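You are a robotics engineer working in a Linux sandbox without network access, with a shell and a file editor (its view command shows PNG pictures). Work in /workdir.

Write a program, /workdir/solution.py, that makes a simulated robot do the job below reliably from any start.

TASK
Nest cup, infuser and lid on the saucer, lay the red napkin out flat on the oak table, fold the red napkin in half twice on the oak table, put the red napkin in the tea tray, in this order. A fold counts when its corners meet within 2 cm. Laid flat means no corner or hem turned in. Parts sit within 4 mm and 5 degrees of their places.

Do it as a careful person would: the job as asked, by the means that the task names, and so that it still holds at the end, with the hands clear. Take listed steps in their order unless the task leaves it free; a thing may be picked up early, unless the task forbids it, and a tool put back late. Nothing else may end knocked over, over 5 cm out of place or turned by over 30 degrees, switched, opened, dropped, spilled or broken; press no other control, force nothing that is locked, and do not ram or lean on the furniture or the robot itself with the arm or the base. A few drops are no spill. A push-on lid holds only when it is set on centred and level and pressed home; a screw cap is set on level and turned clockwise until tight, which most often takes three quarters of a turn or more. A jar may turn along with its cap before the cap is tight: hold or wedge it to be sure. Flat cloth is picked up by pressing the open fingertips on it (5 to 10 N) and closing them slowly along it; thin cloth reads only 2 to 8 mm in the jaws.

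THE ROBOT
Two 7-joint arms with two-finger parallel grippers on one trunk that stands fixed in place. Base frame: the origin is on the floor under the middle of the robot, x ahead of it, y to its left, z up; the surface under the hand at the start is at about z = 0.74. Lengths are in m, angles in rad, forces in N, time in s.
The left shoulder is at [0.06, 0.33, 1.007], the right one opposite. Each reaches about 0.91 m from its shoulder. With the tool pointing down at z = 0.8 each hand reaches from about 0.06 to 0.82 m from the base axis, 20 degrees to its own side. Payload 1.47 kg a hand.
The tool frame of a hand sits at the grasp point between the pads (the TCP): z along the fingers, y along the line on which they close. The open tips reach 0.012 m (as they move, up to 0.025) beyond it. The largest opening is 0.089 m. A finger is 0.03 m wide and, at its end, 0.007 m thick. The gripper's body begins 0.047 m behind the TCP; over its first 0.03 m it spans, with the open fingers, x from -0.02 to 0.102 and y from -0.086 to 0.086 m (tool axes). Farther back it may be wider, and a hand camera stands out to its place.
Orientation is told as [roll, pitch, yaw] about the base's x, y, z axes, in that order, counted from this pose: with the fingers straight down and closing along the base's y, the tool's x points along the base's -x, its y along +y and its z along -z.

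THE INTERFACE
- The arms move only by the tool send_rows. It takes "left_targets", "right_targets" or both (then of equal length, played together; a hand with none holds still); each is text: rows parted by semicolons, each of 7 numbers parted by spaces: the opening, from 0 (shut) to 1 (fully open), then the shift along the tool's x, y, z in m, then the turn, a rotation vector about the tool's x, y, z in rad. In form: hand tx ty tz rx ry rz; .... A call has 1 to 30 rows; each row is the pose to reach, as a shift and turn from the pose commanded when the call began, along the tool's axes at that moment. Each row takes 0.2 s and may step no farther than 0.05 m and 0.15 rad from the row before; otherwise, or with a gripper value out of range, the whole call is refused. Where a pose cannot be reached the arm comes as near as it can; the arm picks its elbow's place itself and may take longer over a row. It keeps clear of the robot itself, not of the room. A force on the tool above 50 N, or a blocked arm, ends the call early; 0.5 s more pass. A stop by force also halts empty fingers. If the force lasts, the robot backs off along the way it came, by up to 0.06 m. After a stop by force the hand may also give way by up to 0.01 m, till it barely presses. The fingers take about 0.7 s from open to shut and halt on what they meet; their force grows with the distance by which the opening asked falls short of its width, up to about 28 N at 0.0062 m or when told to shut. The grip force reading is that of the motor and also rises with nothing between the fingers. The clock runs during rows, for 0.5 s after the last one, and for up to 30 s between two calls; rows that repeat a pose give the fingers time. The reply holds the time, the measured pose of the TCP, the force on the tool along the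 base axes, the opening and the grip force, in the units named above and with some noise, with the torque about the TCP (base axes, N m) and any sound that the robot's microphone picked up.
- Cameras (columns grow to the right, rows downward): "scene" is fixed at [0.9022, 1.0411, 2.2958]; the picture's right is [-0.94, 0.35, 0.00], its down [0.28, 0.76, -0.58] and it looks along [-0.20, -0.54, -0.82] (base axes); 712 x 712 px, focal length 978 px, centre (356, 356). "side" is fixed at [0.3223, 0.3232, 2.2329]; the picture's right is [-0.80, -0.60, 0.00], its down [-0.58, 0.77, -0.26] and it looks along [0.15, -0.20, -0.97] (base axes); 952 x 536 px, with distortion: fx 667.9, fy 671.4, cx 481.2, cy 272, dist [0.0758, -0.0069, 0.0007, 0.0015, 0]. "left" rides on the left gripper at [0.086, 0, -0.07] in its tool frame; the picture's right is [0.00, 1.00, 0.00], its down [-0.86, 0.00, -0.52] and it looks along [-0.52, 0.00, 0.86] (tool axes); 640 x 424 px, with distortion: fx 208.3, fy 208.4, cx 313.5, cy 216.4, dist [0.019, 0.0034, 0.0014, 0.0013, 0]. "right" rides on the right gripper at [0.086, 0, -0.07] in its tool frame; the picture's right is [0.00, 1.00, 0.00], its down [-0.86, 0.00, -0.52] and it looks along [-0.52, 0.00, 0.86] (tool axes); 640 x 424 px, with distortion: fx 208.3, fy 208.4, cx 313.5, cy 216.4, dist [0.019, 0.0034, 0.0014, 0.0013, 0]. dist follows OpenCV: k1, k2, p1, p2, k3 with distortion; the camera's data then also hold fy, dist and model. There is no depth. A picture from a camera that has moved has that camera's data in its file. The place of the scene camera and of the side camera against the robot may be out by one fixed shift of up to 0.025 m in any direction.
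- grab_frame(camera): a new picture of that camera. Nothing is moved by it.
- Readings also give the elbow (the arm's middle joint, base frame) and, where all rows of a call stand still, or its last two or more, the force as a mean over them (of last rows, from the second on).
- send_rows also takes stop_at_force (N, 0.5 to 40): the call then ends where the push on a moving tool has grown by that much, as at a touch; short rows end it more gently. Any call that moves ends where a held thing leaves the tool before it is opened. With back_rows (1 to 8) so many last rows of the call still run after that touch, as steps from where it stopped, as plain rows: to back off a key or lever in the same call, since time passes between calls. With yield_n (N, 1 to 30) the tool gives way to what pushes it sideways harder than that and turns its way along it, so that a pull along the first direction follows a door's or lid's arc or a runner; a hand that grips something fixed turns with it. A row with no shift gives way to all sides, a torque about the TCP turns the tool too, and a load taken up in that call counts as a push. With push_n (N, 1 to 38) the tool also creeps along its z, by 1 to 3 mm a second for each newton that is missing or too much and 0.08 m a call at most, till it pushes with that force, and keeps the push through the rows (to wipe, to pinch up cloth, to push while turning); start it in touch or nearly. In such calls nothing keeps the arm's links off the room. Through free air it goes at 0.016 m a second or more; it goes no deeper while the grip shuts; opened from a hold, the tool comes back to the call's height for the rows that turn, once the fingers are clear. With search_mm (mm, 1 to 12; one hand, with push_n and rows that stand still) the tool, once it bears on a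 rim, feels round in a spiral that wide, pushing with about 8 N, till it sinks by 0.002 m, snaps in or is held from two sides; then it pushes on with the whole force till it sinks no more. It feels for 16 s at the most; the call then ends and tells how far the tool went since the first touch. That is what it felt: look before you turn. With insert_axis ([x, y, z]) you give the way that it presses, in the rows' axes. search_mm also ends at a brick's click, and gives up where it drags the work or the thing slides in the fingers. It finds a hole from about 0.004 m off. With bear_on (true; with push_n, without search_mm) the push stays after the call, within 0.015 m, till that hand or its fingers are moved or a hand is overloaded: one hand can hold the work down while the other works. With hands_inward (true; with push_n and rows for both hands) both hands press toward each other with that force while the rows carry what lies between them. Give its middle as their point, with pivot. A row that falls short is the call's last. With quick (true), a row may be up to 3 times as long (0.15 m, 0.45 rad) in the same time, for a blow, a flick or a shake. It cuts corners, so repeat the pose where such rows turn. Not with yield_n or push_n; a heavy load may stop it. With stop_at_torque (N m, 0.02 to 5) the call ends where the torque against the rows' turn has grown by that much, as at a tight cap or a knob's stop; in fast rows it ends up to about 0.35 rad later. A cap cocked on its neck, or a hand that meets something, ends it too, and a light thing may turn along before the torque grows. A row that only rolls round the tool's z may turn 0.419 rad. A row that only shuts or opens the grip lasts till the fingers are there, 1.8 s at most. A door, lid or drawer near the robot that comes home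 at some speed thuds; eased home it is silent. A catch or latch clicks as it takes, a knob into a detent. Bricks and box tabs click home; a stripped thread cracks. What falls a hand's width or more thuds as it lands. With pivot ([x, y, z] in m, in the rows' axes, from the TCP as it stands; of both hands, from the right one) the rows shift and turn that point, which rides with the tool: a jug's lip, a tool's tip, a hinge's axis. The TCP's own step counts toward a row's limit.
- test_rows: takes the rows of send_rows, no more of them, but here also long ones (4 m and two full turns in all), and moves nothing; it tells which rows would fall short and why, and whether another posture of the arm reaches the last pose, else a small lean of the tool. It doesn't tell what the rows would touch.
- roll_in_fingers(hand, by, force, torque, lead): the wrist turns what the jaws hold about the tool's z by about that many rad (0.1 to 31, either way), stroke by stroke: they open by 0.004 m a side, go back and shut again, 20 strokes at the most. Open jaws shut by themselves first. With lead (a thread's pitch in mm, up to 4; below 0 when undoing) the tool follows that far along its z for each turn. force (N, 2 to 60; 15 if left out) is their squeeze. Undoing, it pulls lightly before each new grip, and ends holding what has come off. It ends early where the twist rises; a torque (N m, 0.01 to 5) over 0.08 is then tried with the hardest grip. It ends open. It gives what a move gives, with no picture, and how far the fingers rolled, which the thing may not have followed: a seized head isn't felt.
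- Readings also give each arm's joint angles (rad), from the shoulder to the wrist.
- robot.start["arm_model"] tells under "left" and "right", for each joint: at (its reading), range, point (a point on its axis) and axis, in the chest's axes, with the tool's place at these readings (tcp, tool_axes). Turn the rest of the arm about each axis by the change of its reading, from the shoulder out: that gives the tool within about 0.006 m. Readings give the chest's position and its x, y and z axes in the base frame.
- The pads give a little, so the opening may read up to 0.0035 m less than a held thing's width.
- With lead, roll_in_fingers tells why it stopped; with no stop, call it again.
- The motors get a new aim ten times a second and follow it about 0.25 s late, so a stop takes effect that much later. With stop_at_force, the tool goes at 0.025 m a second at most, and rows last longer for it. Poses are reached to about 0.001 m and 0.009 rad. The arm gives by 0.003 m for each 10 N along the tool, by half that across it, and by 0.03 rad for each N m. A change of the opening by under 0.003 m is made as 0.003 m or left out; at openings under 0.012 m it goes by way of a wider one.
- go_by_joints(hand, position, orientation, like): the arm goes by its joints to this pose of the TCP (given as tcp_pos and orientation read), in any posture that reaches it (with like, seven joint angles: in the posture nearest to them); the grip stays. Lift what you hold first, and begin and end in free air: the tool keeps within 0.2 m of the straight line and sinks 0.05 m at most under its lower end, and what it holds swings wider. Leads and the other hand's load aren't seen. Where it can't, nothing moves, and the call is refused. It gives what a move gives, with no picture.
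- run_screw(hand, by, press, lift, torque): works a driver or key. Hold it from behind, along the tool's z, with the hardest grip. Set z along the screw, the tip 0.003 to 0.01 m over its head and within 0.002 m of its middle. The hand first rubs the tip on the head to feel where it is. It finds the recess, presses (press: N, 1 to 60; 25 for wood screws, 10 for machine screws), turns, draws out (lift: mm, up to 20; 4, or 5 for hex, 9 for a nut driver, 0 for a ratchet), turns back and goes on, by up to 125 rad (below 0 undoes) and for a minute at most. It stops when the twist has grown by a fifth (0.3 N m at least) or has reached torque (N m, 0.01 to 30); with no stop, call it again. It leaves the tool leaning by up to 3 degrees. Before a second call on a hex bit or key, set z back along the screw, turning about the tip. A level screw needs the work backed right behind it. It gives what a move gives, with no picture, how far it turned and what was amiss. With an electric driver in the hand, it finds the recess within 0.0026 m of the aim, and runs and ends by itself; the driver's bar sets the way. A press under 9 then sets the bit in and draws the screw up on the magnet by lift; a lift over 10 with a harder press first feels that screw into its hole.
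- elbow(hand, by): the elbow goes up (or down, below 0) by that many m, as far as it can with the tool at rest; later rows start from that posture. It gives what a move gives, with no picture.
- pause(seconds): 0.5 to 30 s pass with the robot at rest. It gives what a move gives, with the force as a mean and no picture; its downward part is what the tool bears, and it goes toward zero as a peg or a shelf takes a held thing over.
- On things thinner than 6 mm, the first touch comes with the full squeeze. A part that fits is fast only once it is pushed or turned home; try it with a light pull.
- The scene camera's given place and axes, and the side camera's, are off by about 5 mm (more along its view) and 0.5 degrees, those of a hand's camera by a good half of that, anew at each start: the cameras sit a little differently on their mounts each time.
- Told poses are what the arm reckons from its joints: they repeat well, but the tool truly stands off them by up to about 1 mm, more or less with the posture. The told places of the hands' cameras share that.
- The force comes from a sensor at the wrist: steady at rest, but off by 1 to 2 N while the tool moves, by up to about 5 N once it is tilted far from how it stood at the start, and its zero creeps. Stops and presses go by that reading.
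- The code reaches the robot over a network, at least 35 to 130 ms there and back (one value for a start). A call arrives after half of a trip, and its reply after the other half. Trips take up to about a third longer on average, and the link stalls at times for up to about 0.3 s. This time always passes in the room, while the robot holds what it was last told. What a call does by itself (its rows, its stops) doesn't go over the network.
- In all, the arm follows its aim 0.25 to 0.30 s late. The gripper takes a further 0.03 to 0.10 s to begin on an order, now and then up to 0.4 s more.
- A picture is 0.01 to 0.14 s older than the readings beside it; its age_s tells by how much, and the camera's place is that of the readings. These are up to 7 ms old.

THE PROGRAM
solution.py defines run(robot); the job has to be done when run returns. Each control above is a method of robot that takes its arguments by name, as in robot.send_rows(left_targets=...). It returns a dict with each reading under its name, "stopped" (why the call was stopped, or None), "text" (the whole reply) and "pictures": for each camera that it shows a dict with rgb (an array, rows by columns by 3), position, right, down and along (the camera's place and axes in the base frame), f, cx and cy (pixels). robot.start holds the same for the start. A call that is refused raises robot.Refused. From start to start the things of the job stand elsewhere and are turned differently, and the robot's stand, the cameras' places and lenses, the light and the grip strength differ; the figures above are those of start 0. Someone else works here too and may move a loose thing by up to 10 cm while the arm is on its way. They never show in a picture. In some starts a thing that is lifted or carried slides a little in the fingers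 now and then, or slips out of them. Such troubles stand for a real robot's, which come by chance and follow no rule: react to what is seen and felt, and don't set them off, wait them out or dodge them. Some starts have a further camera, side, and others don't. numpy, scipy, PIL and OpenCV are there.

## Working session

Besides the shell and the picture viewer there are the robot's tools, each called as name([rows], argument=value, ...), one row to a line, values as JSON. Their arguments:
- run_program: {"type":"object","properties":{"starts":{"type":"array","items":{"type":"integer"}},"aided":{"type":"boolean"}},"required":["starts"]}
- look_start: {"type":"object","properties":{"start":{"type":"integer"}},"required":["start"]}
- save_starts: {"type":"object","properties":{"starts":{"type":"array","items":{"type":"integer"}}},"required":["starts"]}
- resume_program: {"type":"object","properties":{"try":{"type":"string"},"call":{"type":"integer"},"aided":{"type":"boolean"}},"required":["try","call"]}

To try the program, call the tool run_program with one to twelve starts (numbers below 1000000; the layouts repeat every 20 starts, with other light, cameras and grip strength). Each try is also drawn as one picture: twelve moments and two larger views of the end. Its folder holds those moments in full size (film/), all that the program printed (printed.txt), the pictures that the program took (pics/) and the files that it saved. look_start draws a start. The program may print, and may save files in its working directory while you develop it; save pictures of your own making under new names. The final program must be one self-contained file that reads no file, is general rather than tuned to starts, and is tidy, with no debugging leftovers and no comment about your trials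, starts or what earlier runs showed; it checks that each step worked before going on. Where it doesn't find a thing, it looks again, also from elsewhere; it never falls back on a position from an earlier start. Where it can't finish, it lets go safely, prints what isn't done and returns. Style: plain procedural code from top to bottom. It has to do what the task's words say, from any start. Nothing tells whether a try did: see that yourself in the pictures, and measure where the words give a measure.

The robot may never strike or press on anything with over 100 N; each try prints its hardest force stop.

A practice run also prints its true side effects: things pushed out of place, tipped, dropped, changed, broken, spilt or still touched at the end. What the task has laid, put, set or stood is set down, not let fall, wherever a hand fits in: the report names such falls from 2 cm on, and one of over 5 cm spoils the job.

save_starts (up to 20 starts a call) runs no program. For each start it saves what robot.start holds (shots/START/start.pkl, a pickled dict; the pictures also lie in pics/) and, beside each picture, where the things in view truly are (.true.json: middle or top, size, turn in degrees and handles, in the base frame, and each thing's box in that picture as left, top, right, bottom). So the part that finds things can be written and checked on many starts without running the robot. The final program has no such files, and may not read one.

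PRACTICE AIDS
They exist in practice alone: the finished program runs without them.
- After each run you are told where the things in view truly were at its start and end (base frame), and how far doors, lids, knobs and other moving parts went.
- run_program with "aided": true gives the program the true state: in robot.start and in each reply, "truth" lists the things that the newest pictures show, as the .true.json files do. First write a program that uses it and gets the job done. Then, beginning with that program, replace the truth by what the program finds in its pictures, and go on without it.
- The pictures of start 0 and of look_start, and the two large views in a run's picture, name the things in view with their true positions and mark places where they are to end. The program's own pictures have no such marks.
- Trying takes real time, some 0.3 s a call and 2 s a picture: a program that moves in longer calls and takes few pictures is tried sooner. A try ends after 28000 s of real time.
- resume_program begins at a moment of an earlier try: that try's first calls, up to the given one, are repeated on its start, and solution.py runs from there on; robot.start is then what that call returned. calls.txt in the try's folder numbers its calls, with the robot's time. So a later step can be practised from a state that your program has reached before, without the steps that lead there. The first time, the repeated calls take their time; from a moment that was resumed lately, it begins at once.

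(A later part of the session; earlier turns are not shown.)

```bash
cd /workdir && cat src/35_see_cloth.py src/65_flatten.py src/50_survey.py
```

```text
# ---------------------------------------------------------------- seeing the napkin

RES = 0.001
PERIOD = 0.0298
SLIVER = 0.0035
TRUE_CORNER = 0.8


def disc(radius):
    n = 2 * int(round(radius / RES)) + 1
    return cv2.getStructuringElement(cv2.MORPH_ELLIPSE, (n, n))


def local_mean(values, where, width):
    small = lambda image: cv2.GaussianBlur(cv2.resize(np.float32(image), None, fx=0.125, fy=0.125, interpolation=cv2.INTER_AREA), (0, 0), width / RES / 8)
    mean = (small(values * where) + 1e-4 * np.median(values[where])) / (small(where) + 1e-4)
    return cv2.resize(mean, values.shape[::-1])


def map_cloth(pic, middle, reach, z=TABLE + 0.001):
    """A map of the table round middle with the napkin's outline, or None if the napkin is not there."""
    n = int(2 * reach / RES) // 8 * 8
    corner = np.asarray(middle[:2]) - reach
    free = np.zeros(pic['rgb'].shape[:2], np.uint8)
    free[2:int(pic['cy']) + 28, 2:-2] = 1
    seen = topview(pic, corner, (n, n), RES, z, free) > 0
    top = cv2.GaussianBlur(topview(pic, corner, (n, n), RES, z).astype(np.float32), (0, 0), 1) + 8
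    redness, yellowness = np.log(top[..., 0] / top[..., 1]), np.log(top[..., 1] / top[..., 2])
    table = seen & (corner[1] + RES * np.arange(n) < S['edge'] + 0.004)
    if table.sum() < 5000:
        return None
    dye = redness - yellowness
    plain, strongest = np.percentile(dye[table], [10, 99.7])
    red = cv2.morphologyEx(np.uint8(table & (dye > plain + np.clip(0.65 * (strongest - plain), 0.42, 0.65))), cv2.MORPH_OPEN, disc(0.002))
    count, label, stats, _ = cv2.connectedComponentsWithStats(cv2.dilate(red, disc(0.02)))
    if red.sum() < 300:
        return None
    red &= label == 1 + stats[1:, cv2.CC_STAT_AREA].argmax()
    away = cv2.distanceTransform(1 - red, cv2.DIST_L2, 3) * RES
    core = cv2.morphologyEx(red, cv2.MORPH_CLOSE, disc(0.012)) > 0
    ring, pale = table & (away > 0.03) & (away < 0.08), core & (away > 0.003)
    if ring.sum() < 300 or pale.sum() < 100:
        return None
    low, high = local_mean(yellowness, pale, 0.05), local_mean(yellowness, ring, 0.03)
    cover = np.clip(np.maximum((high - yellowness) / np.maximum(high - low, 0.08),
                               (dye - local_mean(dye, ring, 0.03)) / 1.0), 0, 1) * table * (away < 0.032)
    mask = cv2.morphologyEx(np.uint8((cover > 0.5) | (cv2.erode(np.uint8(core), disc(0.003)) > 0)), cv2.MORPH_OPEN, disc(0.002))
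    outline = max(cv2.findContours(mask, cv2.RETR_EXTERNAL, cv2.CHAIN_APPROX_NONE)[0], key=cv2.contourArea)
    mask = cv2.drawContours(mask * 0, [outline], 0, 1, -1)
    outline = corner + RES * outline[:, 0, ::-1]
    if np.sum(outline[:, 0] * np.roll(outline[:, 1], -1) - outline[:, 1] * np.roll(outline[:, 0], -1)) < 0:
        outline = outline[::-1]
    return {'corner': corner, 'mask': np.float32(mask), 'seen': np.float32(seen), 'outline': outline, 'red': np.clip(redness, -1, 1.5),
            'area': mask.sum() * RES ** 2, 'middle': corner + RES * np.argwhere(mask).mean(0),
            'whole': bool(seen[cv2.dilate(mask, disc(0.006)) > 0].all()), 'top': top}


def sample(view, layer, pts):
    ij = np.float32((pts - view['corner']) / RES).reshape(-1, pts.shape[-2], 2)
    return cv2.remap(view[layer], ij[..., 1], ij[..., 0], cv2.INTER_LINEAR).reshape(pts.shape[:-1])


def fit_corner(view, tip, inward):
    """Fits a corner of the napkin, hems and checks, near a tip of the outline: place, way in, kind and match."""
    steps = np.arange(0.0015, 0.046, 0.003)
    u, v = (g.ravel() for g in np.meshgrid(steps, steps))
    weight = np.exp(-(u + v) / 0.05)
    stripe = lambda t: np.tanh(2 * np.sin(2 * np.pi * (t - SLIVER) / PERIOD))
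    patterns = np.array([(a * stripe(u) + 1.6) * (b * stripe(v) + 1.6) for a, b in ((1, 1), (1, -1), (-1, -1), (-1, 1))])
    patterns -= np.average(patterns, 1, weight)[:, None]
    patterns *= weight / np.sqrt((patterns ** 2) @ weight)[:, None]
    rim = np.arange(0.004, 0.036, 0.004)
    inner = np.array([np.r_[rim, rim * 0 + 0.0035], np.r_[rim * 0 + 0.0035, rim]])
    outer = np.array([np.r_[rim - 0.004, rim * 0 - 0.004, -0.003], np.r_[rim * 0 - 0.004, rim - 0.004, -0.003]])
    shifts = np.stack(np.meshgrid(*[np.arange(-0.0075, 0.008, 0.0015)] * 2), -1).reshape(-1, 1, 2)
    best = {'match': -1}
    for way in heading(inward) + np.radians(np.arange(-24, 25, 4)):
        hems = np.array([unit(way - np.pi / 4), unit(way + np.pi / 4)])
        red = sample(view, 'red', tip + shifts + np.c_[u, v] @ hems)
        red -= np.average(red, 1, weight)[:, None]
        likeness = red @ patterns.T / np.sqrt((red ** 2) @ weight + 1e-3)[:, None]
        shape = sample(view, 'mask', tip + shifts + inner.T @ hems).mean(1) - sample(view, 'mask', tip + shifts + outer.T @ hems).mean(1)
        match = likeness * np.clip(shape, 0, 1)[:, None]
        i, kind = np.unravel_index(match.argmax(), match.shape)
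        if match[i, kind] > best['match']:
            best = {'at': tip + shifts[i, 0], 'in': unit(way), 'kind': int(kind), 'match': float(match[i, kind])}
    return best


def weave(view, xy):
    """The direction of the checks round a place, up to quarter turns."""
    steps = np.arange(-0.021, 0.022, 0.002)
    pts = xy + np.stack(np.meshgrid(steps, steps, indexing='ij'), -1)
    gx, gy = np.gradient(sample(view, 'red', pts))
    slope = (gx + 1j * gy) * cv2.erode(sample(view, 'mask', pts), np.ones((5, 5)))
    return np.angle((slope ** 4 / (np.abs(slope) ** 2 + 1e-6)).sum()) / 4


def find_tips(view):
    """The tips of the outline. A tip's match is high where it is a true corner that lies flat."""
    outline = view['outline']
    length = np.r_[0, np.cumsum(np.linalg.norm(np.diff(outline, axis=0, append=outline[:1]), axis=1))]
    along = np.arange(0, length[-1], 0.002)
    pts = np.stack([np.interp(along, length[:-1], outline[:, k], period=length[-1]) for k in (0, 1)], -1)
    ahead, behind = (sum(np.roll(pts, -side * k, 0) - pts for k in range(4, 16)) for side in (1, -1))
    angle = (heading(behind.T) - heading(ahead.T)) % (2 * np.pi)
    tips = []
    for i in np.argsort(angle):
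        if angle[i] > 2.4 or len(tips) > 11:
            break
        near = np.arange(i - 8, i + 9) % len(pts)
        if angle[i] <= angle[near].min() and sample(view, 'seen', pts[i] + 0.006 * unit(np.arange(6)).T).min() > 0.5:
            inward = unit(heading(ahead[i]) + angle[i] / 2)
            tip = fit_corner(view, pts[i], inward)
            if tip['match'] < TRUE_CORNER:
                tip.update({'at': pts[i], 'in': inward})
            if all(np.linalg.norm(tip['at'] - other['at']) > 0.012 for other in tips):
                tips.append(dict(tip, angle=angle[i], weave=weave(view, pts[i] + 0.03 * inward)))
    return tips



def oblong(view):
    """The least rectangle round the napkin: its middle, the way of its long side, and its size."""
    middle, size, angle = cv2.minAreaRect(np.float32(view['outline']))
    return np.array(middle), unit(np.radians(angle) + (size[0] < size[1]) * np.pi / 2), np.sort(size)[::-1]


def shift_between(view, close, xy):
    """How far a close map shows the checks round xy from where an earlier map has them. None if the napkin has moved."""
    if close is None:
        return None
    grid = lambda reach, step: np.stack(np.meshgrid(*[np.arange(-reach, reach + step / 2, step)] * 2), -1).reshape(-1, 2)
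    patch = xy + grid(0.05, 0.0025)
    patch = patch[(sample(view, 'mask', patch) > 0.5) & (sample(close, 'seen', patch) > 0.5)]
    shifts = grid(0.009, 0.001)
    if len(patch) < 100:
        return None
    likeness = np.corrcoef(sample(view, 'red', patch), sample(close, 'red', patch + shifts[:, None]))[0, 1:]
    shift = shifts[np.nan_to_num(likeness).argmax()]
    around = xy + grid(0.18, 0.004)
    around = around[sample(close, 'seen', around + shift) > 0.5]
    before, now = sample(view, 'mask', around), sample(close, 'mask', around + shift)
    log('   shift', shift * 1000, 'likeness %.2f overlap %.2f' % (likeness.max(), np.minimum(before, now).sum() / np.maximum(before, now).sum()))  # dbg
    if likeness.max() > 0.6 and np.minimum(before, now).sum() > 0.85 * np.maximum(before, now).sum():
        return shift
# ---------------------------------------------------------------- laying the napkin flat

NEAR_HEM = 0.30
INSET, FLAP = 0.013, 0.034
OUTWARD = {'left': 1, 'right': -1}
# Strokes (x, z) of the hands. Drawn over the table's near edge, a hem that is turned under comes out again.
OVER_THE_EDGE = [(0.19, 1.08), (0.19, 0.94), (0.30, 0.91), (0.50, 0.795)]
TOWARD_THE_ROBOT = [(0.71, 1.08), (0.70, 1.04), (0.62, 1.005), (0.43, 0.80)]


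def choose_lane():
    """y of the middle of the free strip of table on which the napkin is worked."""
    way = S['tray way']
    sides = np.linspace(-0.5, 0.5, 21)
    tray = np.array([S['tray'] + a * TRAY_SIZE[0] * way + b * TRAY_SIZE[1] * np.array([-way[1], way[0]]) for a in sides for b in sides])
    S['tray side'] = tray[tray[:, 0] < 0.72, 1].max()
    S['lane'] = min(max(0.1, S['tray side'] + 0.25), (S['tray side'] + S['edge']) / 2)


def flat_corners(view):
    """The napkin's corners (near right, far right, far left, near left) if it lies flat, else None."""
    tips = sorted(view['tips'], key=lambda t: -t['match'])[:4]
    if len(tips) < 4 or tips[3]['match'] < 0.65:
        return None
    tips.sort(key=lambda t: heading(t['at'] - view['middle']))
    corners = np.array([t['at'] for t in tips])
    sides = np.roll(corners, -1, 0) - corners
    lengths = np.linalg.norm(sides, axis=1)
    out = np.max([(view['outline'] - c) @ [s[1], -s[0]] / n for c, s, n in zip(corners, sides, lengths)], axis=0)
    log('   flat?', lengths, 'area %.4f' % view['area'], 'out %.4f %.4f' % (out.min(), out.max()), [round(t['match'], 2) for t in tips])  # dbg
    if lengths.min() > SIDE - 0.011 and out.min() > -0.011 and view['area'] > 0.975 * SIDE ** 2 and min(t['match'] for t in tips) > 0.75:
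        return corners


def tip_worth(tip):
    failures = sum(np.linalg.norm(tip['at'] - xy) < 0.02 for xy in S['tried'])
    return tip['match'] + is_corner(tip) + 0.3 * max(0.0, 1.9 - tip['angle']) - 0.8 * failures


def neighbours(a, b):
    """Whether two tips are true corners with one hem between them: their checks then differ."""
    return is_corner(a) and is_corner(b) and (a['kind'] - b['kind']) % 2 == 1


def tip_pinches(hand, tip, toward, goal=None, then=None):
    """The ways to pinch a tip. The cloth rises best along its weave; the ridge should point toward the other hand."""
    if tip['match'] > TRUE_CORNER:
        u, v = sorted((unit(heading(tip['in']) + s * np.pi / 4) for s in (-1, 1)), key=lambda hem: -(hem @ toward))
        options = [(INSET * u + FLAP * v, u, -v, 0.0, INSET), (FLAP * u + INSET * v, v, -u, 0.6, FLAP + 0.017)]
    else:
        u = unit(heading(tip['in']) + np.clip(wrap(heading(toward) - heading(tip['in'])), -0.8, 0.8))
        options = [(0.028 * tip['in'], unit(tip['weave'] + k * np.pi / 2), -tip['in'], 0.2, 0.035) for k in (0, 1)]
        options += [(0.026 * tip['in'], tip['in'], np.zeros(2), 0.0 if tip['angle'] < 1.1 else 0.5, 0.03)]
    turn = 0.0 if then is None else wrap(heading(then) - heading(u))
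    return [dict(way, turn=turn, inset=inset, flap=np.sign(flap @ way['pose'][1][:2, 1]), end=np.sign(-offset @ way['pose'][1][:2, 0]))
            for offset, ridge, flap, cost, inset in options for way in pinches(hand, tip['at'] + offset, ridge, cost, goal, turn)]


def stroke_of(view, left, right):
    """The way along x in which the hands lead the napkin with its face up, and the x at which they end."""
    across = left['at'] - right['at']
    if (view['middle'] - right['at']) @ [across[1], -across[0]] > 0:
        return -1, NEAR_HEM + 0.035
    return 1, NEAR_HEM + SIDE - 0.045


def choose_tips(view):
    """The two tips that are best to lift the napkin by, and the pinches for them (None if out of reach)."""
    options = []
    heap = view['area'] < 0.8 * SIDE ** 2
    tips = sorted(view['tips'], key=tip_worth)[-6:]
    for a in tips:
        for b in tips:
            apart = a['at'] - b['at']
            diagonal = heap and is_corner(a) and is_corner(b) and not neighbours(a, b)
            if (0.12 if heap else 0.24) < np.linalg.norm(apart) < SIDE + 0.012 and apart[1] > -0.3 * abs(apart[0]) and not diagonal:
                way, end = stroke_of(view, a, b)
                grasps = pinch_pair(*(tip_pinches(hand, tip, -side * apart, np.array([end, S['lane'] + side * 0.15]), [0, -side])
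                                      for hand, tip, side in (('left', a, 1), ('right', b, -1))))
                worth = tip_worth(a) + tip_worth(b) + min(np.linalg.norm(apart), 0.3)
                if heap:
                    worth += neighbours(a, b) * (3 if grasps else 1) + 0.5 * apart[1]
                else:
                    worth += 3 * way - 2.5 * (apart[1] > abs(apart[0])) * S['unturned']
                if grasps:
                    worth += 0.6 - 0.5 * (grasps['left']['cost'] + grasps['right']['cost'])
                if grasps or (view['area'] < 0.45 * SIDE ** 2 and b['at'][0] > 0.5):
                    options.append((worth, a, b, grasps))
    if not options:
        return None, tips[-1], None
    left, right, grasps = max(options, key=lambda option: option[0])[1:]
    apart = left['at'] - right['at']
    S['unturned'] = not heap and apart[1] > abs(apart[0])
    return left, right, grasps


def drag(tip):
    """The left hand draws the napkin by a tip to where the right hand reaches it."""
    goal = np.array([0.38, S['lane'] - 0.11])
    ways = [way for side in (-1, 1) for way in tip_pinches('left', tip, unit(heading(tip['in']) + side * 0.7))]
    grasp = min(ways, key=lambda way: way['cost'], default=None)
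    if grasp is None:
        raise Failed('the napkin is out of reach')
    if pinch_tips({'left': tip}, {'left': grasp}):
        start = fingertips('left')[:2]
        if np.linalg.norm(start - goal) > 0.2:
            turn = wrap(heading(start - goal) - heading(tip['in']))
            yaw = np.pi + heading(goal - SHOULDER['left']) + np.clip(wrist_turn('left', goal, grasp['yaw']) + turn, -2.4, 2.4)
            lead({'left': [(*start, TABLE + 0.05, grasp['yaw']), (*(goal + SKIM * unit(heading(start - goal))), TABLE + 0.04, yaw)]})
            skim('left', goal, yaw)
            S['napkin'] = goal + [0.14, 0.11]
        else:
            lay_in_line('left')
    put_down()


def spread_and_lay(view, left, right, grasps):
    """Lifts the napkin by two tips, draws them apart and lays it down in one long stroke."""
    if not pinch_tips({'left': left, 'right': right}, grasps):
        return put_down()
    way, end = stroke_of(view, left, right)
    yaws = {}
    for hand, grasp in grasps.items():
        spot = np.array([0.5, S['lane'] + OUTWARD[hand] * 0.15])
        yaws[hand] = np.pi + heading(spot - SHOULDER[hand]) + np.clip(wrist_turn(hand, spot, grasp['yaw']) + grasp['turn'], -2.5, 2.5)
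    places = lambda half, *steps: {hand: [(x, S['lane'] + OUTWARD[hand] * half, z, yaws[hand]) for x, z in steps] for hand in HANDS}
    half = np.linalg.norm(fingertips('left') - fingertips('right')) / 2
    full = (SIDE - grasps['left']['inset'] - grasps['right']['inset']) / 2 - 0.001
    if half > full - 0.006 or (neighbours(left, right) and view['area'] < 0.8 * SIDE ** 2):
        half = full = max(full, min(half, 0.152))
    log('   lay', 'way', way, 'half %.3f' % half, [(round(wrap(g['yaw']), 1), g['tilt'], round(g['turn'], 1), round(g['inset'], 3)) for g in grasps.values()])  # dbg
    if not (lead({hand: [(*fingertips(hand)[:2], 0.9, grasps[hand]['yaw'])] for hand in HANDS}, step=0.04)
            and lead(places(half, (0.44, 1.09)), step=0.04)):
        return put_down()
    if half < full:
        half = full if lead(places(full, (0.44, 1.09)), step=0.002, stop_at_force=2) else (fingertips('left') - fingertips('right'))[1] / 2 - 0.005
        log('   taut %.3f' % (2 * half), gap('left'), gap('right'))  # dbg
    stroke = OVER_THE_EDGE if way > 0 else TOWARD_THE_ROBOT
    if all(holds(hand) for hand in HANDS) and lead(places(half, (0.44, 1.09), stroke[0]), step=0.03, hold=3):
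        snap(HANDS, 'hang')  # dbg
        if lead(places(half, *stroke[1:], (end - way * 0.03, TABLE + 0.036))):
            lead(places(half, (end - way * SKIM, TABLE + 0.005), (end, TABLE + 0.004)), step=0.008)
    S['napkin'] = np.array([0.48, S['lane']])
    put_down()


def lay_flat():
    """Lifts and lays the napkin till it lies flat. Its corners."""
    for _ in range(S.get('rounds', 14)):
        view = look_at_napkin()
        corners = flat_corners(view)
        if corners is not None:
            return corners
        left, right, grasps = choose_tips(view)
        log('pair' if grasps else 'drag', *[(t['at'], round(t['match'], 2), int(t['kind'])) for t in (left, right) if t])  # dbg
        if grasps:
            spread_and_lay(view, left, right, grasps)
        else:
            drag(right)
    raise Failed('the napkin does not lie flat')

# ---------------------------------------------------------------- looking round

PARK = {'left': np.array([0.42, 0.46, 1.10]), 'right': np.array([0.45, -0.36, 1.10])}
TRAY_VIEWS = [(0.58, -0.25, 1.10), (0.60, -0.08, 1.06), (0.60, -0.42, 1.06), (0.45, -0.25, 1.06)]


def go(hand, p, R):
    """Goes to a pose through free air, by the joints if it is far or turned much."""
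    turn = Rotation.from_matrix(axes(hand).T @ R).magnitude()
    if (turn > 0.8 or np.linalg.norm(p - pos(hand)) > 0.25) and min(p[2], pos(hand)[2]) > 0.9 and jump(hand, p, R):
        return True
    return move(hand, p, R=R)


def park(hand):
    if pos(hand)[2] < 0.95:
        move(hand, at(pos(hand), 0.96))
    jump(hand, PARK[hand], tool()) or move(hand, PARK[hand], R=tool())


def calibrate(hand, poses):
    """Measures where the hand's camera truly sits, from its own fingertips in front of the light table."""
    brightest = 0
    for p, R in poses:
        go(hand, p, R)
        pic = look(hand)
        brightest = np.maximum(brightest, pic['rgb'])
        shift = camera_shift(dict(pic, rgb=brightest), pos(hand), axes(hand))
        log('shift', hand, shift)  # dbg
        if shift is not None:
            S['shift'][hand] = shift
            return


def survey():
    """Finds the tray and the free strip of table beside it."""
    grip(HANDS, 1.0)
    if pos('right')[1] < -0.4:
        move('right', PARK['right'])
    park('left')
    calibrate('right', [(np.array([x, y, 0.98]), tool(np.pi / 2)) for x, y in ((0.58, 0.02), (0.62, 0.04), (0.55, 0.0))])
    for view in TRAY_VIEWS:
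        go('right', np.array(view), tool())
        middle, angle, score = find_tray(look('right'))
        if score > 0.5:
            break
    else:
        raise Failed('the tea tray is not found')
    S['tray'], S['tray way'] = middle, unit(angle)
    for x, y in ((0.60, 0.36), (0.62, 0.48), (0.58, 0.28)):
        go('left', np.array([x, y, 1.08]), tool())
        S['edge'] = find_left_edge(look('left'))
        if S['edge']:
            break
    else:
        raise Failed("the table's edge is not found")
    calibrate('left', [(np.array([x, S['edge'] - dy, 0.91]), tool()) for x, dy in ((0.52, 0.2), (0.6, 0.19), (0.55, 0.23))])
    park('left')
    log('tray', middle, np.degrees(angle), score, 'edge', S['edge'])  # dbg
```

```bash
cd /workdir && cat src/dbg.py exp/m5.py exp/m2.py exp/su16.py exp/n2.py tools/b.sh tools/lg.sh src/90_run.py
```

```text
import time, pickle
T0 = time.time()
np.set_printoptions(precision=4, suppress=True, linewidth=220)
def log(*a):
    with open('log.txt', 'a') as f:
        print('%6.1f %4.0f' % (S['reply']['time'], time.time() - T0), *a, file=f)
def save(hand, pic):
    S['n'] = S.get('n', 0) + 1
    with open('shots.txt', 'a') as f:
        print(S['n'], hand, S['reply']['time'], *S['shift'][hand], file=f)
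def truth(name, cam='scene'):
    for t in S['robot'].grab_frame(camera=cam).get('truth', []):
        if name in t['name'] and 'centre' in t: return t
def true_log(name, cam, tag=''):
    if 'truth' not in S['robot'].start: return
    t = truth(name, cam)
    if t: log('   TRUE', tag, name, {k: v for k, v in t.items() if k in ('centre', 'tilt', 'foot_top_z', 'own_corners', 'lies_open', 'top_z')})
    return t

def show(v, text=''):
    t = true_log('napkin', 'scene')
    im = np.uint8(np.clip(v['top'] - 8, 0, 255))[::-1, ::-1].copy(); n = im.shape[0]
    P = lambda p: (int(round(n - 1 - (p[1] - v['corner'][1]) / RES)), int(round(n - 1 - (p[0] - v['corner'][0]) / RES)))
    for p in v['outline'][::3]: im[P(p)[1], P(p)[0]] = (0, 0, 255)
    for p in (t['own_corners'] if t else ()): cv2.circle(im, P(p), 6, (0, 255, 255), 2)
    for k in v.get('tips', ()):
        cv2.line(im, P(k['at']), P(k['at'] + 0.02 * k['in']), (0, 255, 0) if k['match'] > 0.75 else (255, 0, 255) if 'known' in k else (0, 0, 0), 2)
        q = P(k['at'] - 0.018 * k['in']); cv2.putText(im, '%d' % (k['match'] * 100), (q[0] - 12, q[1] + 5), 0, 0.6, (0, 0, 0), 2)
    c = P((v['outline'].min(0) + v['outline'].max(0)) / 2); h = 220
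    im = np.pad(im, ((h, h), (h, h), (0, 0)))[c[1]:c[1] + 2 * h, c[0]:c[0] + 2 * h].copy()
    S['v'] = S.get('v', 0) + 1
    cv2.putText(im, '%d t%.0f A%.2f %s %s' % (S['v'], S['reply']['time'], v['area'] / SIDE ** 2, t and t['lies_open'], text), (3, 432), 0, 0.7, (255, 255, 255), 2)
    cv2.imwrite('v%02d.jpg' % S['v'], im[:, :, ::-1])
import os
def ticket(name):
    for k in range(100):
        try:
            os.mkdir('/tmp/tk_%s_%d' % (name, k)); return k
        except FileExistsError: pass
def setup(robot, edge=0.54, lane=0.25, stack=(0.49, -0.45), tray=(0.481, -0.357, 23)):
    begin(robot); S.update(edge=edge, lane=lane, stack=np.array(stack), tray=np.array(tray[:2])); S['tray way'] = unit(np.radians(tray[2]))
    for h in HANDS:
        if gap(h) < 0.012: S['opening'][h] = 0.0
def tc(cam='scene'):
    return np.array(truth('napkin', cam)['own_corners'])

import traceback
def guarded(f, *a):
    try:
        return f(*a)
    except Failed as e:
        print('FAILED', e); log('FAILED', e)
    except Exception as e:
        print('CRASH', repr(e)[:100]); log(traceback.format_exc())

FILM = []
def snap(hands, tag):
    if not S.get('snap'): return
    for hand in hands:
        pic = S['robot'].grab_frame(camera=hand)['pictures'][hand]
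        u, v = project(pic, (pos(hand) + axes(hand) @ [0.014, 0, TIP])[None])[0][0].astype(int)
        im = pic['rgb'][max(v - 70, 0):v + 40, u - 90:u + 90, ::-1].copy()
        cv2.putText(im, '%s %s %.0f' % (hand[0], tag, S['reply']['time']), (2, 10), 0, 0.35, (255, 255, 255), 1)
        FILM.append(im); cv2.imwrite('f%03d_%s.png' % (len(FILM), tag), im)

def pairs(c):
    d = np.linalg.norm(c[:, None] - c, axis=-1)
    return np.round(1000 * np.sort(d[np.triu_indices(4, 1)]))
def note(tag, seen=None):
    if 'truth' not in S['robot'].start: return
    middle, along, across = S['frame']
    loc = lambda p: np.round(1000 * (np.asarray(p)[..., :2] - middle) @ np.array([along, across]).T).astype(int)
    c = tc()
    if tag == 'start': S['order'] = np.argsort(c[:, :2] @ along + np.sign((c[:, :2] - middle) @ along) * 10 + c[:, 2] * 20)
    c = c[S['order']]
    log('RES', tag, 'a', loc(c)[:, 0], 's', loc(c)[:, 1], 'z', np.round(1000 * (c[:, 2] - TABLE)).astype(int), 'max', int(pairs(c)[-1]),
        *([None if seen[h] is None else loc(seen[h]) for h in HANDS] if seen else ['tip', loc(fingertips('left')), gap('left'), gap('right')]))
def shot(hand, tag, w=110, h=60):
    pic = S['robot'].grab_frame(camera=hand)['pictures'][hand]
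    u, v = project(pic, (pos(hand) + axes(hand) @ [0.014, 0, TIP])[None])[0][0].astype(int)
    im = np.pad(pic['rgb'], ((200, 200), (200, 200), (0, 0)))[200 + v - h:200 + v + h, 200 + u - w:200 + u + w, ::-1].copy()
    cv2.putText(im, tag, (2, 114), 0, 0.4, (255, 255, 255), 1)
    FILM.append(im); cv2.imwrite('f%03d.png' % len(FILM), im)
CASES = [('stagger', 0.0), ('after', 0.0), ('funnel', 0.0), ('stagger', -0.003), ('after', -0.003), ('funnel', -0.003)]
def press(poses, opening, push=7):
    rise = (tip_reach(opening) - TIP + 0.003) * UP
    travel({hand: [(p + rise + 0.03 * UP, R), (p + rise, R)] for hand, (p, R) in poses.items()}, step=0.02, opening=opening)
    play({hand: [(pos(hand), axes(hand), opening)] * 5 for hand in poses}, push_n=push)
def job(robot):
    kind, off = CASES[ticket('m5c')]; op = 0.88; push = 7
    middle, along, across = S['frame'] = np.array([0.4933, 0.3019]), np.array([0.969, 0.2471]), np.array([-0.2471, 0.969])
    note('start')
    spots = {'right': middle - 0.068 * across + [0, -0.001] + off * along, 'left': middle + 0.066 * across + off * along}
    yaws = {h: heading(-OUTWARD[h] * across) for h in HANDS}; S['tilt'] = {'right': 0.2, 'left': 0.2}
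    poses = {h: stands(h, spots[h], yaws[h], S['tilt'][h]) for h in HANDS}
    travel({'left': [(poses['left'][0] + 0.08 * UP, poses['left'][1])]}, opening=op)
    tag = '%s %.0f ' % (kind, off * 1000)
    still = lambda h, gs: [(pos(h), axes(h), g) for g in gs]
    if kind == 'stagger':
        press({'right': poses['right']}, op)
        play({'right': still('right', np.linspace(op, 0.6, 6)[1:])}, push_n=push)
        note('pre'); shot('left', 'pre')
        press({'left': poses['left']}, 0.78)
        play({h: still(h, list(np.linspace(g, 0.1, 12)) + [0, 0]) for h, g in (('left', 0.78), ('right', 0.6))}, push_n=push)
        travel({hand: [(pos(hand) + 0.012 * UP, axes(hand))] for hand in poses}, step=0.006)
    elif kind == 'after':
        pinch({'right': poses['right']}, op)
        note('pre'); shot('left', 'pre')
        pinch({'left': poses['left']}, 0.7)
    else:
        pinch({'right': poses['right']}, op)
        note('pre'); shot('left', 'pre')
        travel({'left': [(poses['left'][0] - 0.004 * UP, poses['left'][1])]}, step=0.02)
        rows = {h: [] for h in HANDS}
        for f in np.linspace(0, 1, 15)[1:]:
            g = op + (0.12 - op) * min(1, 1.25 * f)
            rows['left'].append((poses['left'][0] + (tip_reach(g) - TIP + 0.004 + 0.025 * f ** 2) * UP, poses['left'][1], g))
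            rows['right'].append((pos('right') + 0.045 * f * UP, axes('right'), 0.0))
        play(rows)
        grip(['left'], 0, 0)
    note(tag); shot('left', tag)
    lead({h: [(*spots[h], TABLE + 0.09, yaws[h])] for h in HANDS}, step=0.015)
    note('up'); shot('left', 'up')
def frame(view):
    middle, along, size = oblong(view)
    along = along * np.sign(along[0])
    S['frame'] = middle, along, along[::-1] * [-1, 1]
    return (*S['frame'], size)
def job(robot):
    S['flap2'], S['allow'] = ((1.3, 0.0), (1.0, 0.004))[ticket('m2h') % 2]
    S['snap'] = True
    S['napkin'] = np.array([0.49, 0.30])
    view = look_at_napkin(); frame(view); note('start')
    second_fold(view)
    park('left')
    view = look_at_napkin(); log(oblong(view))
def resume(robot):
    setup(robot, 0.542, 0.347, [0.529, 0.049], [0.487, -0.103, 75.0]); S['tray side'] = 0.1525
    S['shift'] = {h: np.array(v) for h, v in SH.items()}
def run(robot):
    resume(robot); guarded(job, robot)
SH = {'right': [-0.00189, -0.00084, 0.00044], 'left': [0.00115, 0.00199, -1e-05]}
def job(robot):
    begin(robot)
    S['rounds'] = 8
    survey()
    S['stack'] = find_in_tray('saucer')
    choose_lane()
    log('lane', S['lane'], S['tray side'], S['edge'], S['stack'], S['tray'], np.degrees(heading(S['tray way'])))
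    lay_flat(); log('FLAT')
def run(robot):
    guarded(job, robot)
#!/bin/bash
# build: all of src plus the given experiment files
cd /workdir; tools/mk.sh src/[0-9]*.py src/dbg.py "$@"
#!/bin/bash
# lg.sh RUN [exclude-regex] : compact logs
cd /workdir; for d in $(ls -d runs/$1_start* | sort -t t -k3 -n); do echo "== ${d##*_}"; grep -vE "TRUE|shift (left|right)|tray|find |${2:-zzzz}" $d/log.txt | sed -E 's/stopped in row [0-9]+ //; s/np.float64//g; s/array//g; s/ +/ /g; s/[()]//g' | cut -c1-${3:-130}; done
# ---------------------------------------------------------------- the job

def begin(robot):
    S.update(robot=robot, reply=robot.start, opening={}, shift={}, tilt={}, held={}, released=[], tried=[], unturned=False)
    for hand in HANDS:
        S['opening'][hand] = min(1.0, gap(hand) / WIDEST)
        S['shift'][hand] = np.zeros(3)
        S['tilt'][hand] = 0.0
```

```bash
cd /workdir && cat src/55_tea.py src/30_see_tea.py && grep RES runs/150_start16/log.txt | cut -c1-200; cat tools/mk.sh; cat exp/t1.py
```

```text
# ---------------------------------------------------------------- nesting the tea things

HEIGHT = {'saucer': 0.012, 'cup': 0.075, 'infuser': 0.063, 'lid': 0.031}
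NESTED_FOOT = {'saucer': TRAY_FLOOR, 'cup': 0.7497, 'infuser': 0.7726, 'lid': 0.8287}
# For each thing: the width that is gripped, the opening to come with, and the fingertips' height over its foot.
GRASP = {'cup': (0.057, 0.9, 0.050), 'infuser': (0.057, 0.9, 0.054), 'lid': (0.017, 0.5, 0.021)}


def find_in_tray(name):
    """Looks over the tray, from one place after another, till the thing shows standing. Its middle, or None."""
    for view in TRAY_VIEWS:
        go('right', np.array(view), tool())
        pic = look('right')
        S['places'] = {other: find_round(pic, other, S['tray'], 0.36, TRAY_FLOOR, 0.002) for other in HEIGHT}
        log('find', name, S['places'][name])  # dbg
        if S['places'][name][1] > 0.45:
            return S['places'][name][0]


def find_near(pic, name, xy, foot, reach):
    """A thing's middle from close by, or None."""
    xy, score = find_round(pic, name, xy, reach, foot, 0.0015)
    if score > 0.3:
        xy, score = find_round(pic, name, xy, 0.005, foot, 0.0006)
    log('   near', name, xy, '%.2f' % score)  # dbg
    return xy if score > 0.3 else None


def free_yaw(name, xy):
    """The hand's turn that leaves the open fingers the most room."""
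    others = [p for other, (p, score) in S['places'].items()
              if other not in (name, 'saucer') and score > 0.45 and np.linalg.norm(p - xy) > 0.04]

    def merit(yaw):
        fingers = [xy + side * 0.045 * unit(yaw + np.pi / 2) for side in (-1, 1)]
        room = min([np.linalg.norm(f - p) for f in fingers for p in others] + [0.08])
        return room - 0.005 * abs(yaw - np.pi)

    return max(np.pi + np.linspace(-1.4, 1.4, 15), key=merit)


def pick(name, xy, foot):
    """Grips a tea thing from above and lifts it a little. True if it is in the hand."""
    width, opening, tips = GRASP[name]
    yaw = free_yaw(name, xy)
    R, z = tool(yaw), foot + tips + tip_reach(width / WIDEST)
    hover = max(foot + HEIGHT[name], TRAY_FLOOR + HEIGHT['cup']) + 0.05
    go('right', at(xy, max(hover, 0.93)), R)
    move('right', at(xy + 0.02 * unit(yaw), hover), opening=opening)
    for _ in range(4):
        seen = find_near(look('right'), name, xy, foot, 0.13)
        if seen is None:
            return False
        moved, xy = np.linalg.norm(seen - xy), seen
        if moved < 0.012:
            break
        move('right', at(xy + 0.02 * unit(yaw), hover))
    move('right', at(xy, hover), at(xy, foot + HEIGHT[name] + 0.04))
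    clear = move('right', at(xy, z), step=0.005, stop_at_force=4)
    seen = find_near(look('right'), name, xy, foot, 0.03) if clear else None
    if seen is None or np.linalg.norm(seen - xy) > 0.008:
        move('right', at(xy, hover))
        return False
    if np.linalg.norm(seen - xy) > 0.001:
        move('right', at(seen, z))
    touch = width / WIDEST
    grip(['right'], touch + 0.1, touch + 0.04, touch - 0.02, 0.0)
    log('gripped', name, gap('right'))  # dbg
    if abs(gap('right') - width) < 0.007 and move('right', pos('right') + 0.02 * UP, step=0.01):
        return True
    grip(['right'], opening)
    move('right', at(pos('right'), hover))
    return False


def find_held(pic, name, foot):
    """Where the held thing's foot is, counted from the TCP, or None."""
    xy = find_near(pic, name, pos('right'), foot, 0.015)
    if xy is None:
        return None
    ray = (xy - pic['position'][:2]) / (foot + CIRCLES[name][0][1] - pic['position'][2])
    tries = [(*find_round(pic, name, xy + ray * dz, 0.002, foot + dz, 0.0006), dz) for dz in np.arange(-0.012, 0.0041, 0.001)]
    xy, score, dz = max(tries, key=lambda t: t[1])
    log('   held', name, (xy - pos('right')[:2]) * 1000, 'dz %.0f' % (dz * 1000), '%.2f' % score)  # dbg
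    return at(xy, foot + dz) - pos('right')


def set_on(name, base, correction):
    """Sets the held thing on its base and lets go. False if it left the hand before."""
    width, opening, tips = GRASP[name]
    held = -(tips + tip_reach(width / WIDEST)) * UP
    rim = NESTED_FOOT[base] + HEIGHT[base]
    back = -axes('right')[:2, 0] * 0.055
    carry = max(rim, TRAY_FLOOR + HEIGHT['cup']) + 0.015 - held[2]
    for _ in range(4):
        move('right', at(pos('right'), carry), at(S['stack'] + back, carry), at(S['stack'] + back, rim + 0.03 - held[2]), step=0.025)
        if gap('right') < width - 0.007:
            return False
        pic = look('right')
        seen = find_near(pic, base, S['stack'], NESTED_FOOT[base], 0.13)
        if seen is None:
            move('right', at(S['stack'] + back, carry + 0.08))
            seen = find_near(look('right'), base, S['stack'], NESTED_FOOT[base], 0.13)
        if seen is None:
            continue
        moved, S['stack'] = np.linalg.norm(seen - S['stack']), seen
        if moved > 0.012:
            continue
        seen = find_held(pic, name, (pos('right') + held)[2])
        held = held if seen is None else seen
        aim = S['stack'] + correction
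        move('right', at(aim, rim + 0.03) - held, at(aim, rim + 0.006) - held, step=0.015)
        move('right', at(aim, NESTED_FOOT[name] - 0.012) - held, step=0.004, stop_at_force=4)
        high = (pos('right') + held)[2] - NESTED_FOOT[name]
        log('down', name, 'high %.4f' % high, S['reply']['right_wrist_force'], gap('right'))  # dbg
        if gap('right') < width - 0.007:
            return False
        if high < 0.006:
            touch = width / WIDEST
            grip(['right'], touch - 0.02, touch + 0.04, touch + 0.1, opening)
            move('right', pos('right') + 0.05 * UP, step=0.015)
            return True
    raise Failed('the %s does not go on the %s' % (name, base))


def nest(name, base):
    """Puts one tea thing on another, and looks from above whether it sits centred."""
    xy, foot, correction = find_in_tray(name), TRAY_FLOOR, np.zeros(2)
    for _ in range(7):
        if xy is None:
            raise Failed('the %s is not found standing' % name)
        if pick(name, xy, foot):
            set_on(name, base, correction)
        move('right', at(pos('right'), 0.93), at(S['stack'] - axes('right')[:2, 0] * 0.06, 0.93), opening=1.0)
        xy, foot = find_near(look('right'), name, S['stack'], NESTED_FOOT[name], 0.012), NESTED_FOOT[name]
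        true_log(name, 'right')  # dbg
        if xy is None:
            xy, foot = find_in_tray(name), TRAY_FLOOR
        elif np.linalg.norm(xy - S['stack']) > 0.0022:
            correction = correction + 0.7 * (S['stack'] - xy)
        else:
            return
    raise Failed('the %s does not sit centred on the %s' % (name, base))


def nest_tea():
    S['stack'] = find_in_tray('saucer')
    if S['stack'] is None:
        raise Failed('the saucer is not found')
    nest('cup', 'saucer')
    nest('infuser', 'cup')
    nest('lid', 'infuser')
    park('right')


# ---------------------------------------------------------------- seeing the tea things

# For each round thing: its circles as (radius, height over its foot).
CIRCLES = {
    'saucer': [(0.055, 0.012), (0.023, 0.012)],
    'cup': [(0.0282, 0.075), (0.024, 0.075)],
    'infuser': [(0.0282, 0.063), (0.0218, 0.063)],
    'lid': [(0.0287, 0.011), (0.008, 0.031)],
}


def edge_field(top, res):
    """Direction of the edges in a top view, as a doubled angle of length up to 1."""
    smooth = cv2.GaussianBlur(top.astype(np.float32), (0, 0), 0.8)
    g = cv2.Sobel(smooth, cv2.CV_32F, 0, 1) / 8 + 1j * cv2.Sobel(smooth, cv2.CV_32F, 1, 0) / 8
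    floor = 0.02 * (smooth.sum(-1) / 3 + 30) * (res / 0.001) ** 0.5
    return (g * g).sum(-1) / ((np.abs(g) ** 2).sum(-1) + 3 * floor ** 2)


def spread(image, radius, res, width, turns=0):
    """Mean of an image over a ring round each pixel, weighted by the ring's direction if turns is 2."""
    n = int((radius + 2 * width) / res) + 1
    i, j = np.mgrid[-n:n + 1, -n:n + 1] * res
    w = np.exp(-0.5 * ((np.hypot(i, j) - radius) / width) ** 2)
    k = w * np.exp(1j * turns * np.arctan2(j, i)) / w.sum()
    out = cv2.filter2D(np.float32(image.real), -1, np.float32(k.real))
    return out + cv2.filter2D(np.float32(image.imag), -1, np.float32(k.imag)) if turns else out


def find_round(pic, name, around, reach, foot, res):
    """Middle (x, y) of a tea thing that stands at the height foot, and how well it shows (0 to 1)."""
    n = int(2 * (reach + 0.07) / res) + 1
    corner = np.asarray(around[:2]) - (n - 1) / 2 * res
    score = np.zeros((n, n), np.float32)
    for (radius, height), share in zip(CIRCLES[name], (0.7, 0.3) if name in ('saucer', 'lid') else (0.5, 0.5)):
        top = topview(pic, corner, (n, n), res, foot + height)
        score += share * spread(edge_field(top, res), radius, res, max(0.0007, 0.6 * res), 2)
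    top = topview(pic, corner, (n, n), res, foot + CIRCLES[name][0][1]).astype(np.float32) + 4
    green = (top[..., 1] - top[..., 0]) / (top[..., 1] + top[..., 0])
    blue = top[..., 2] / top.max(-1)
    light = top.sum(-1) / 3
    ring = lambda image, radius: spread(image, radius, res, 0.002)
    if name == 'saucer':
        fits = (ring(blue, 0.042) > 0.6) & (ring(light, 0.042) > 1.25 * ring(light, 0.064))
    elif name == 'infuser':
        fits = (ring(blue, 0.022) > 0.66) & (ring(green, 0.022) < 0.025)
    else:
        hollow = ring(light, 0.018) < 0.8 * ring(light, 0.0265)
        fits = (ring(green, 0.022) > 0.02) & (hollow if name == 'cup' else ~hollow)
    i, j = np.mgrid[:n, :n] - (n - 1) / 2
    best = np.where(fits & (np.hypot(i, j) * res <= reach), score, 0)
    i, j = np.unravel_index(best.argmax(), best.shape)
    if best[i, j] <= 0:
        return np.asarray(around[:2], float), 0.0
    near = np.maximum(score[i - 2:i + 3, j - 2:j + 3] - 0.8 * score[i, j], 0)
    shift = (np.mgrid[-2:3, -2:3] * near).sum((1, 2)) / near.sum()
    return corner + (np.array([i, j]) + shift) * res, float(score[i, j])


FINGERTIP = np.array([0.0142, 0.0482, 0.0115])


def camera_shift(pic, p, R):
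    """How far a hand's camera sits off its told place (tool axes), from the open fingertips over the bare table."""
    tips = [p + R @ (FINGERTIP * [1, side, 1]) for side in (-1, 1)]
    grey = pic['rgb'][..., 0].astype(np.float32)
    seen = []
    for u, v in project(pic, tips)[0].round().astype(int):
        patch = cv2.resize(grey[v - 25:v + 26, u - 35:u + 36], None, fx=5, fy=5, interpolation=cv2.INTER_CUBIC)
        dark = patch < (np.percentile(patch, 5) + np.median(patch[:25])) / 2
        _, label = cv2.connectedComponents(np.uint8(dark))
        if not label[-1].any():
            return None
        dark = label == np.bincount(label[-1][label[-1] > 0]).argmax()
        row = np.argmax(dark.sum(1) > 25)
        if row < 10 or row > 200 or not 45 < dark[row + 15].sum() < 115:
            return None
        seen.append([u - 35 + (np.nonzero(dark[row + 15])[0].mean() + 0.5) / 5 - 0.5, v - 25 + row / 5 - 0.5])
    miss = lambda t: (project(dict(pic, position=pic['position'] + R @ t), tips)[0] - seen).ravel()
    fit = least_squares(miss, np.zeros(3), x_scale=0.001)
    return fit.x if np.abs(fit.fun).max() < 1.5 and np.linalg.norm(fit.x) < 0.015 else None
 214.1    1 RES start a [-168 -168  165  170] s [78 73 82 81] z [ 1 10  1  1] max 338 tip [ -4 138] 0.0424 0.0351
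 222.5   22 RES pre a [-168 -166  166  170] s [69 64 73 71] z [ 1 10  1  1] max 337 tip [ 0 66] 0.0785 0.0525
 233.7   72 RES stagger 0  a [-134 -133  129  140] s [81 76 81 77] z [1 9 2 1] max 274 tip [ 0 67] 0.0036 0.0031
 235.8   83 RES up a [-77 -77  69  77] s [81 75 89 86] z [1 9 1 1] max 155 tip [ 1 66] 0.0036 0.0031
#!/bin/bash
cd /workdir; cat "$@" > solution.py; python3 -m py_compile solution.py && echo built
def run(robot):
    begin(robot)
    try:
        survey()
        nest_tea()
    except Failed as e:
        print('FAILED', e)
```

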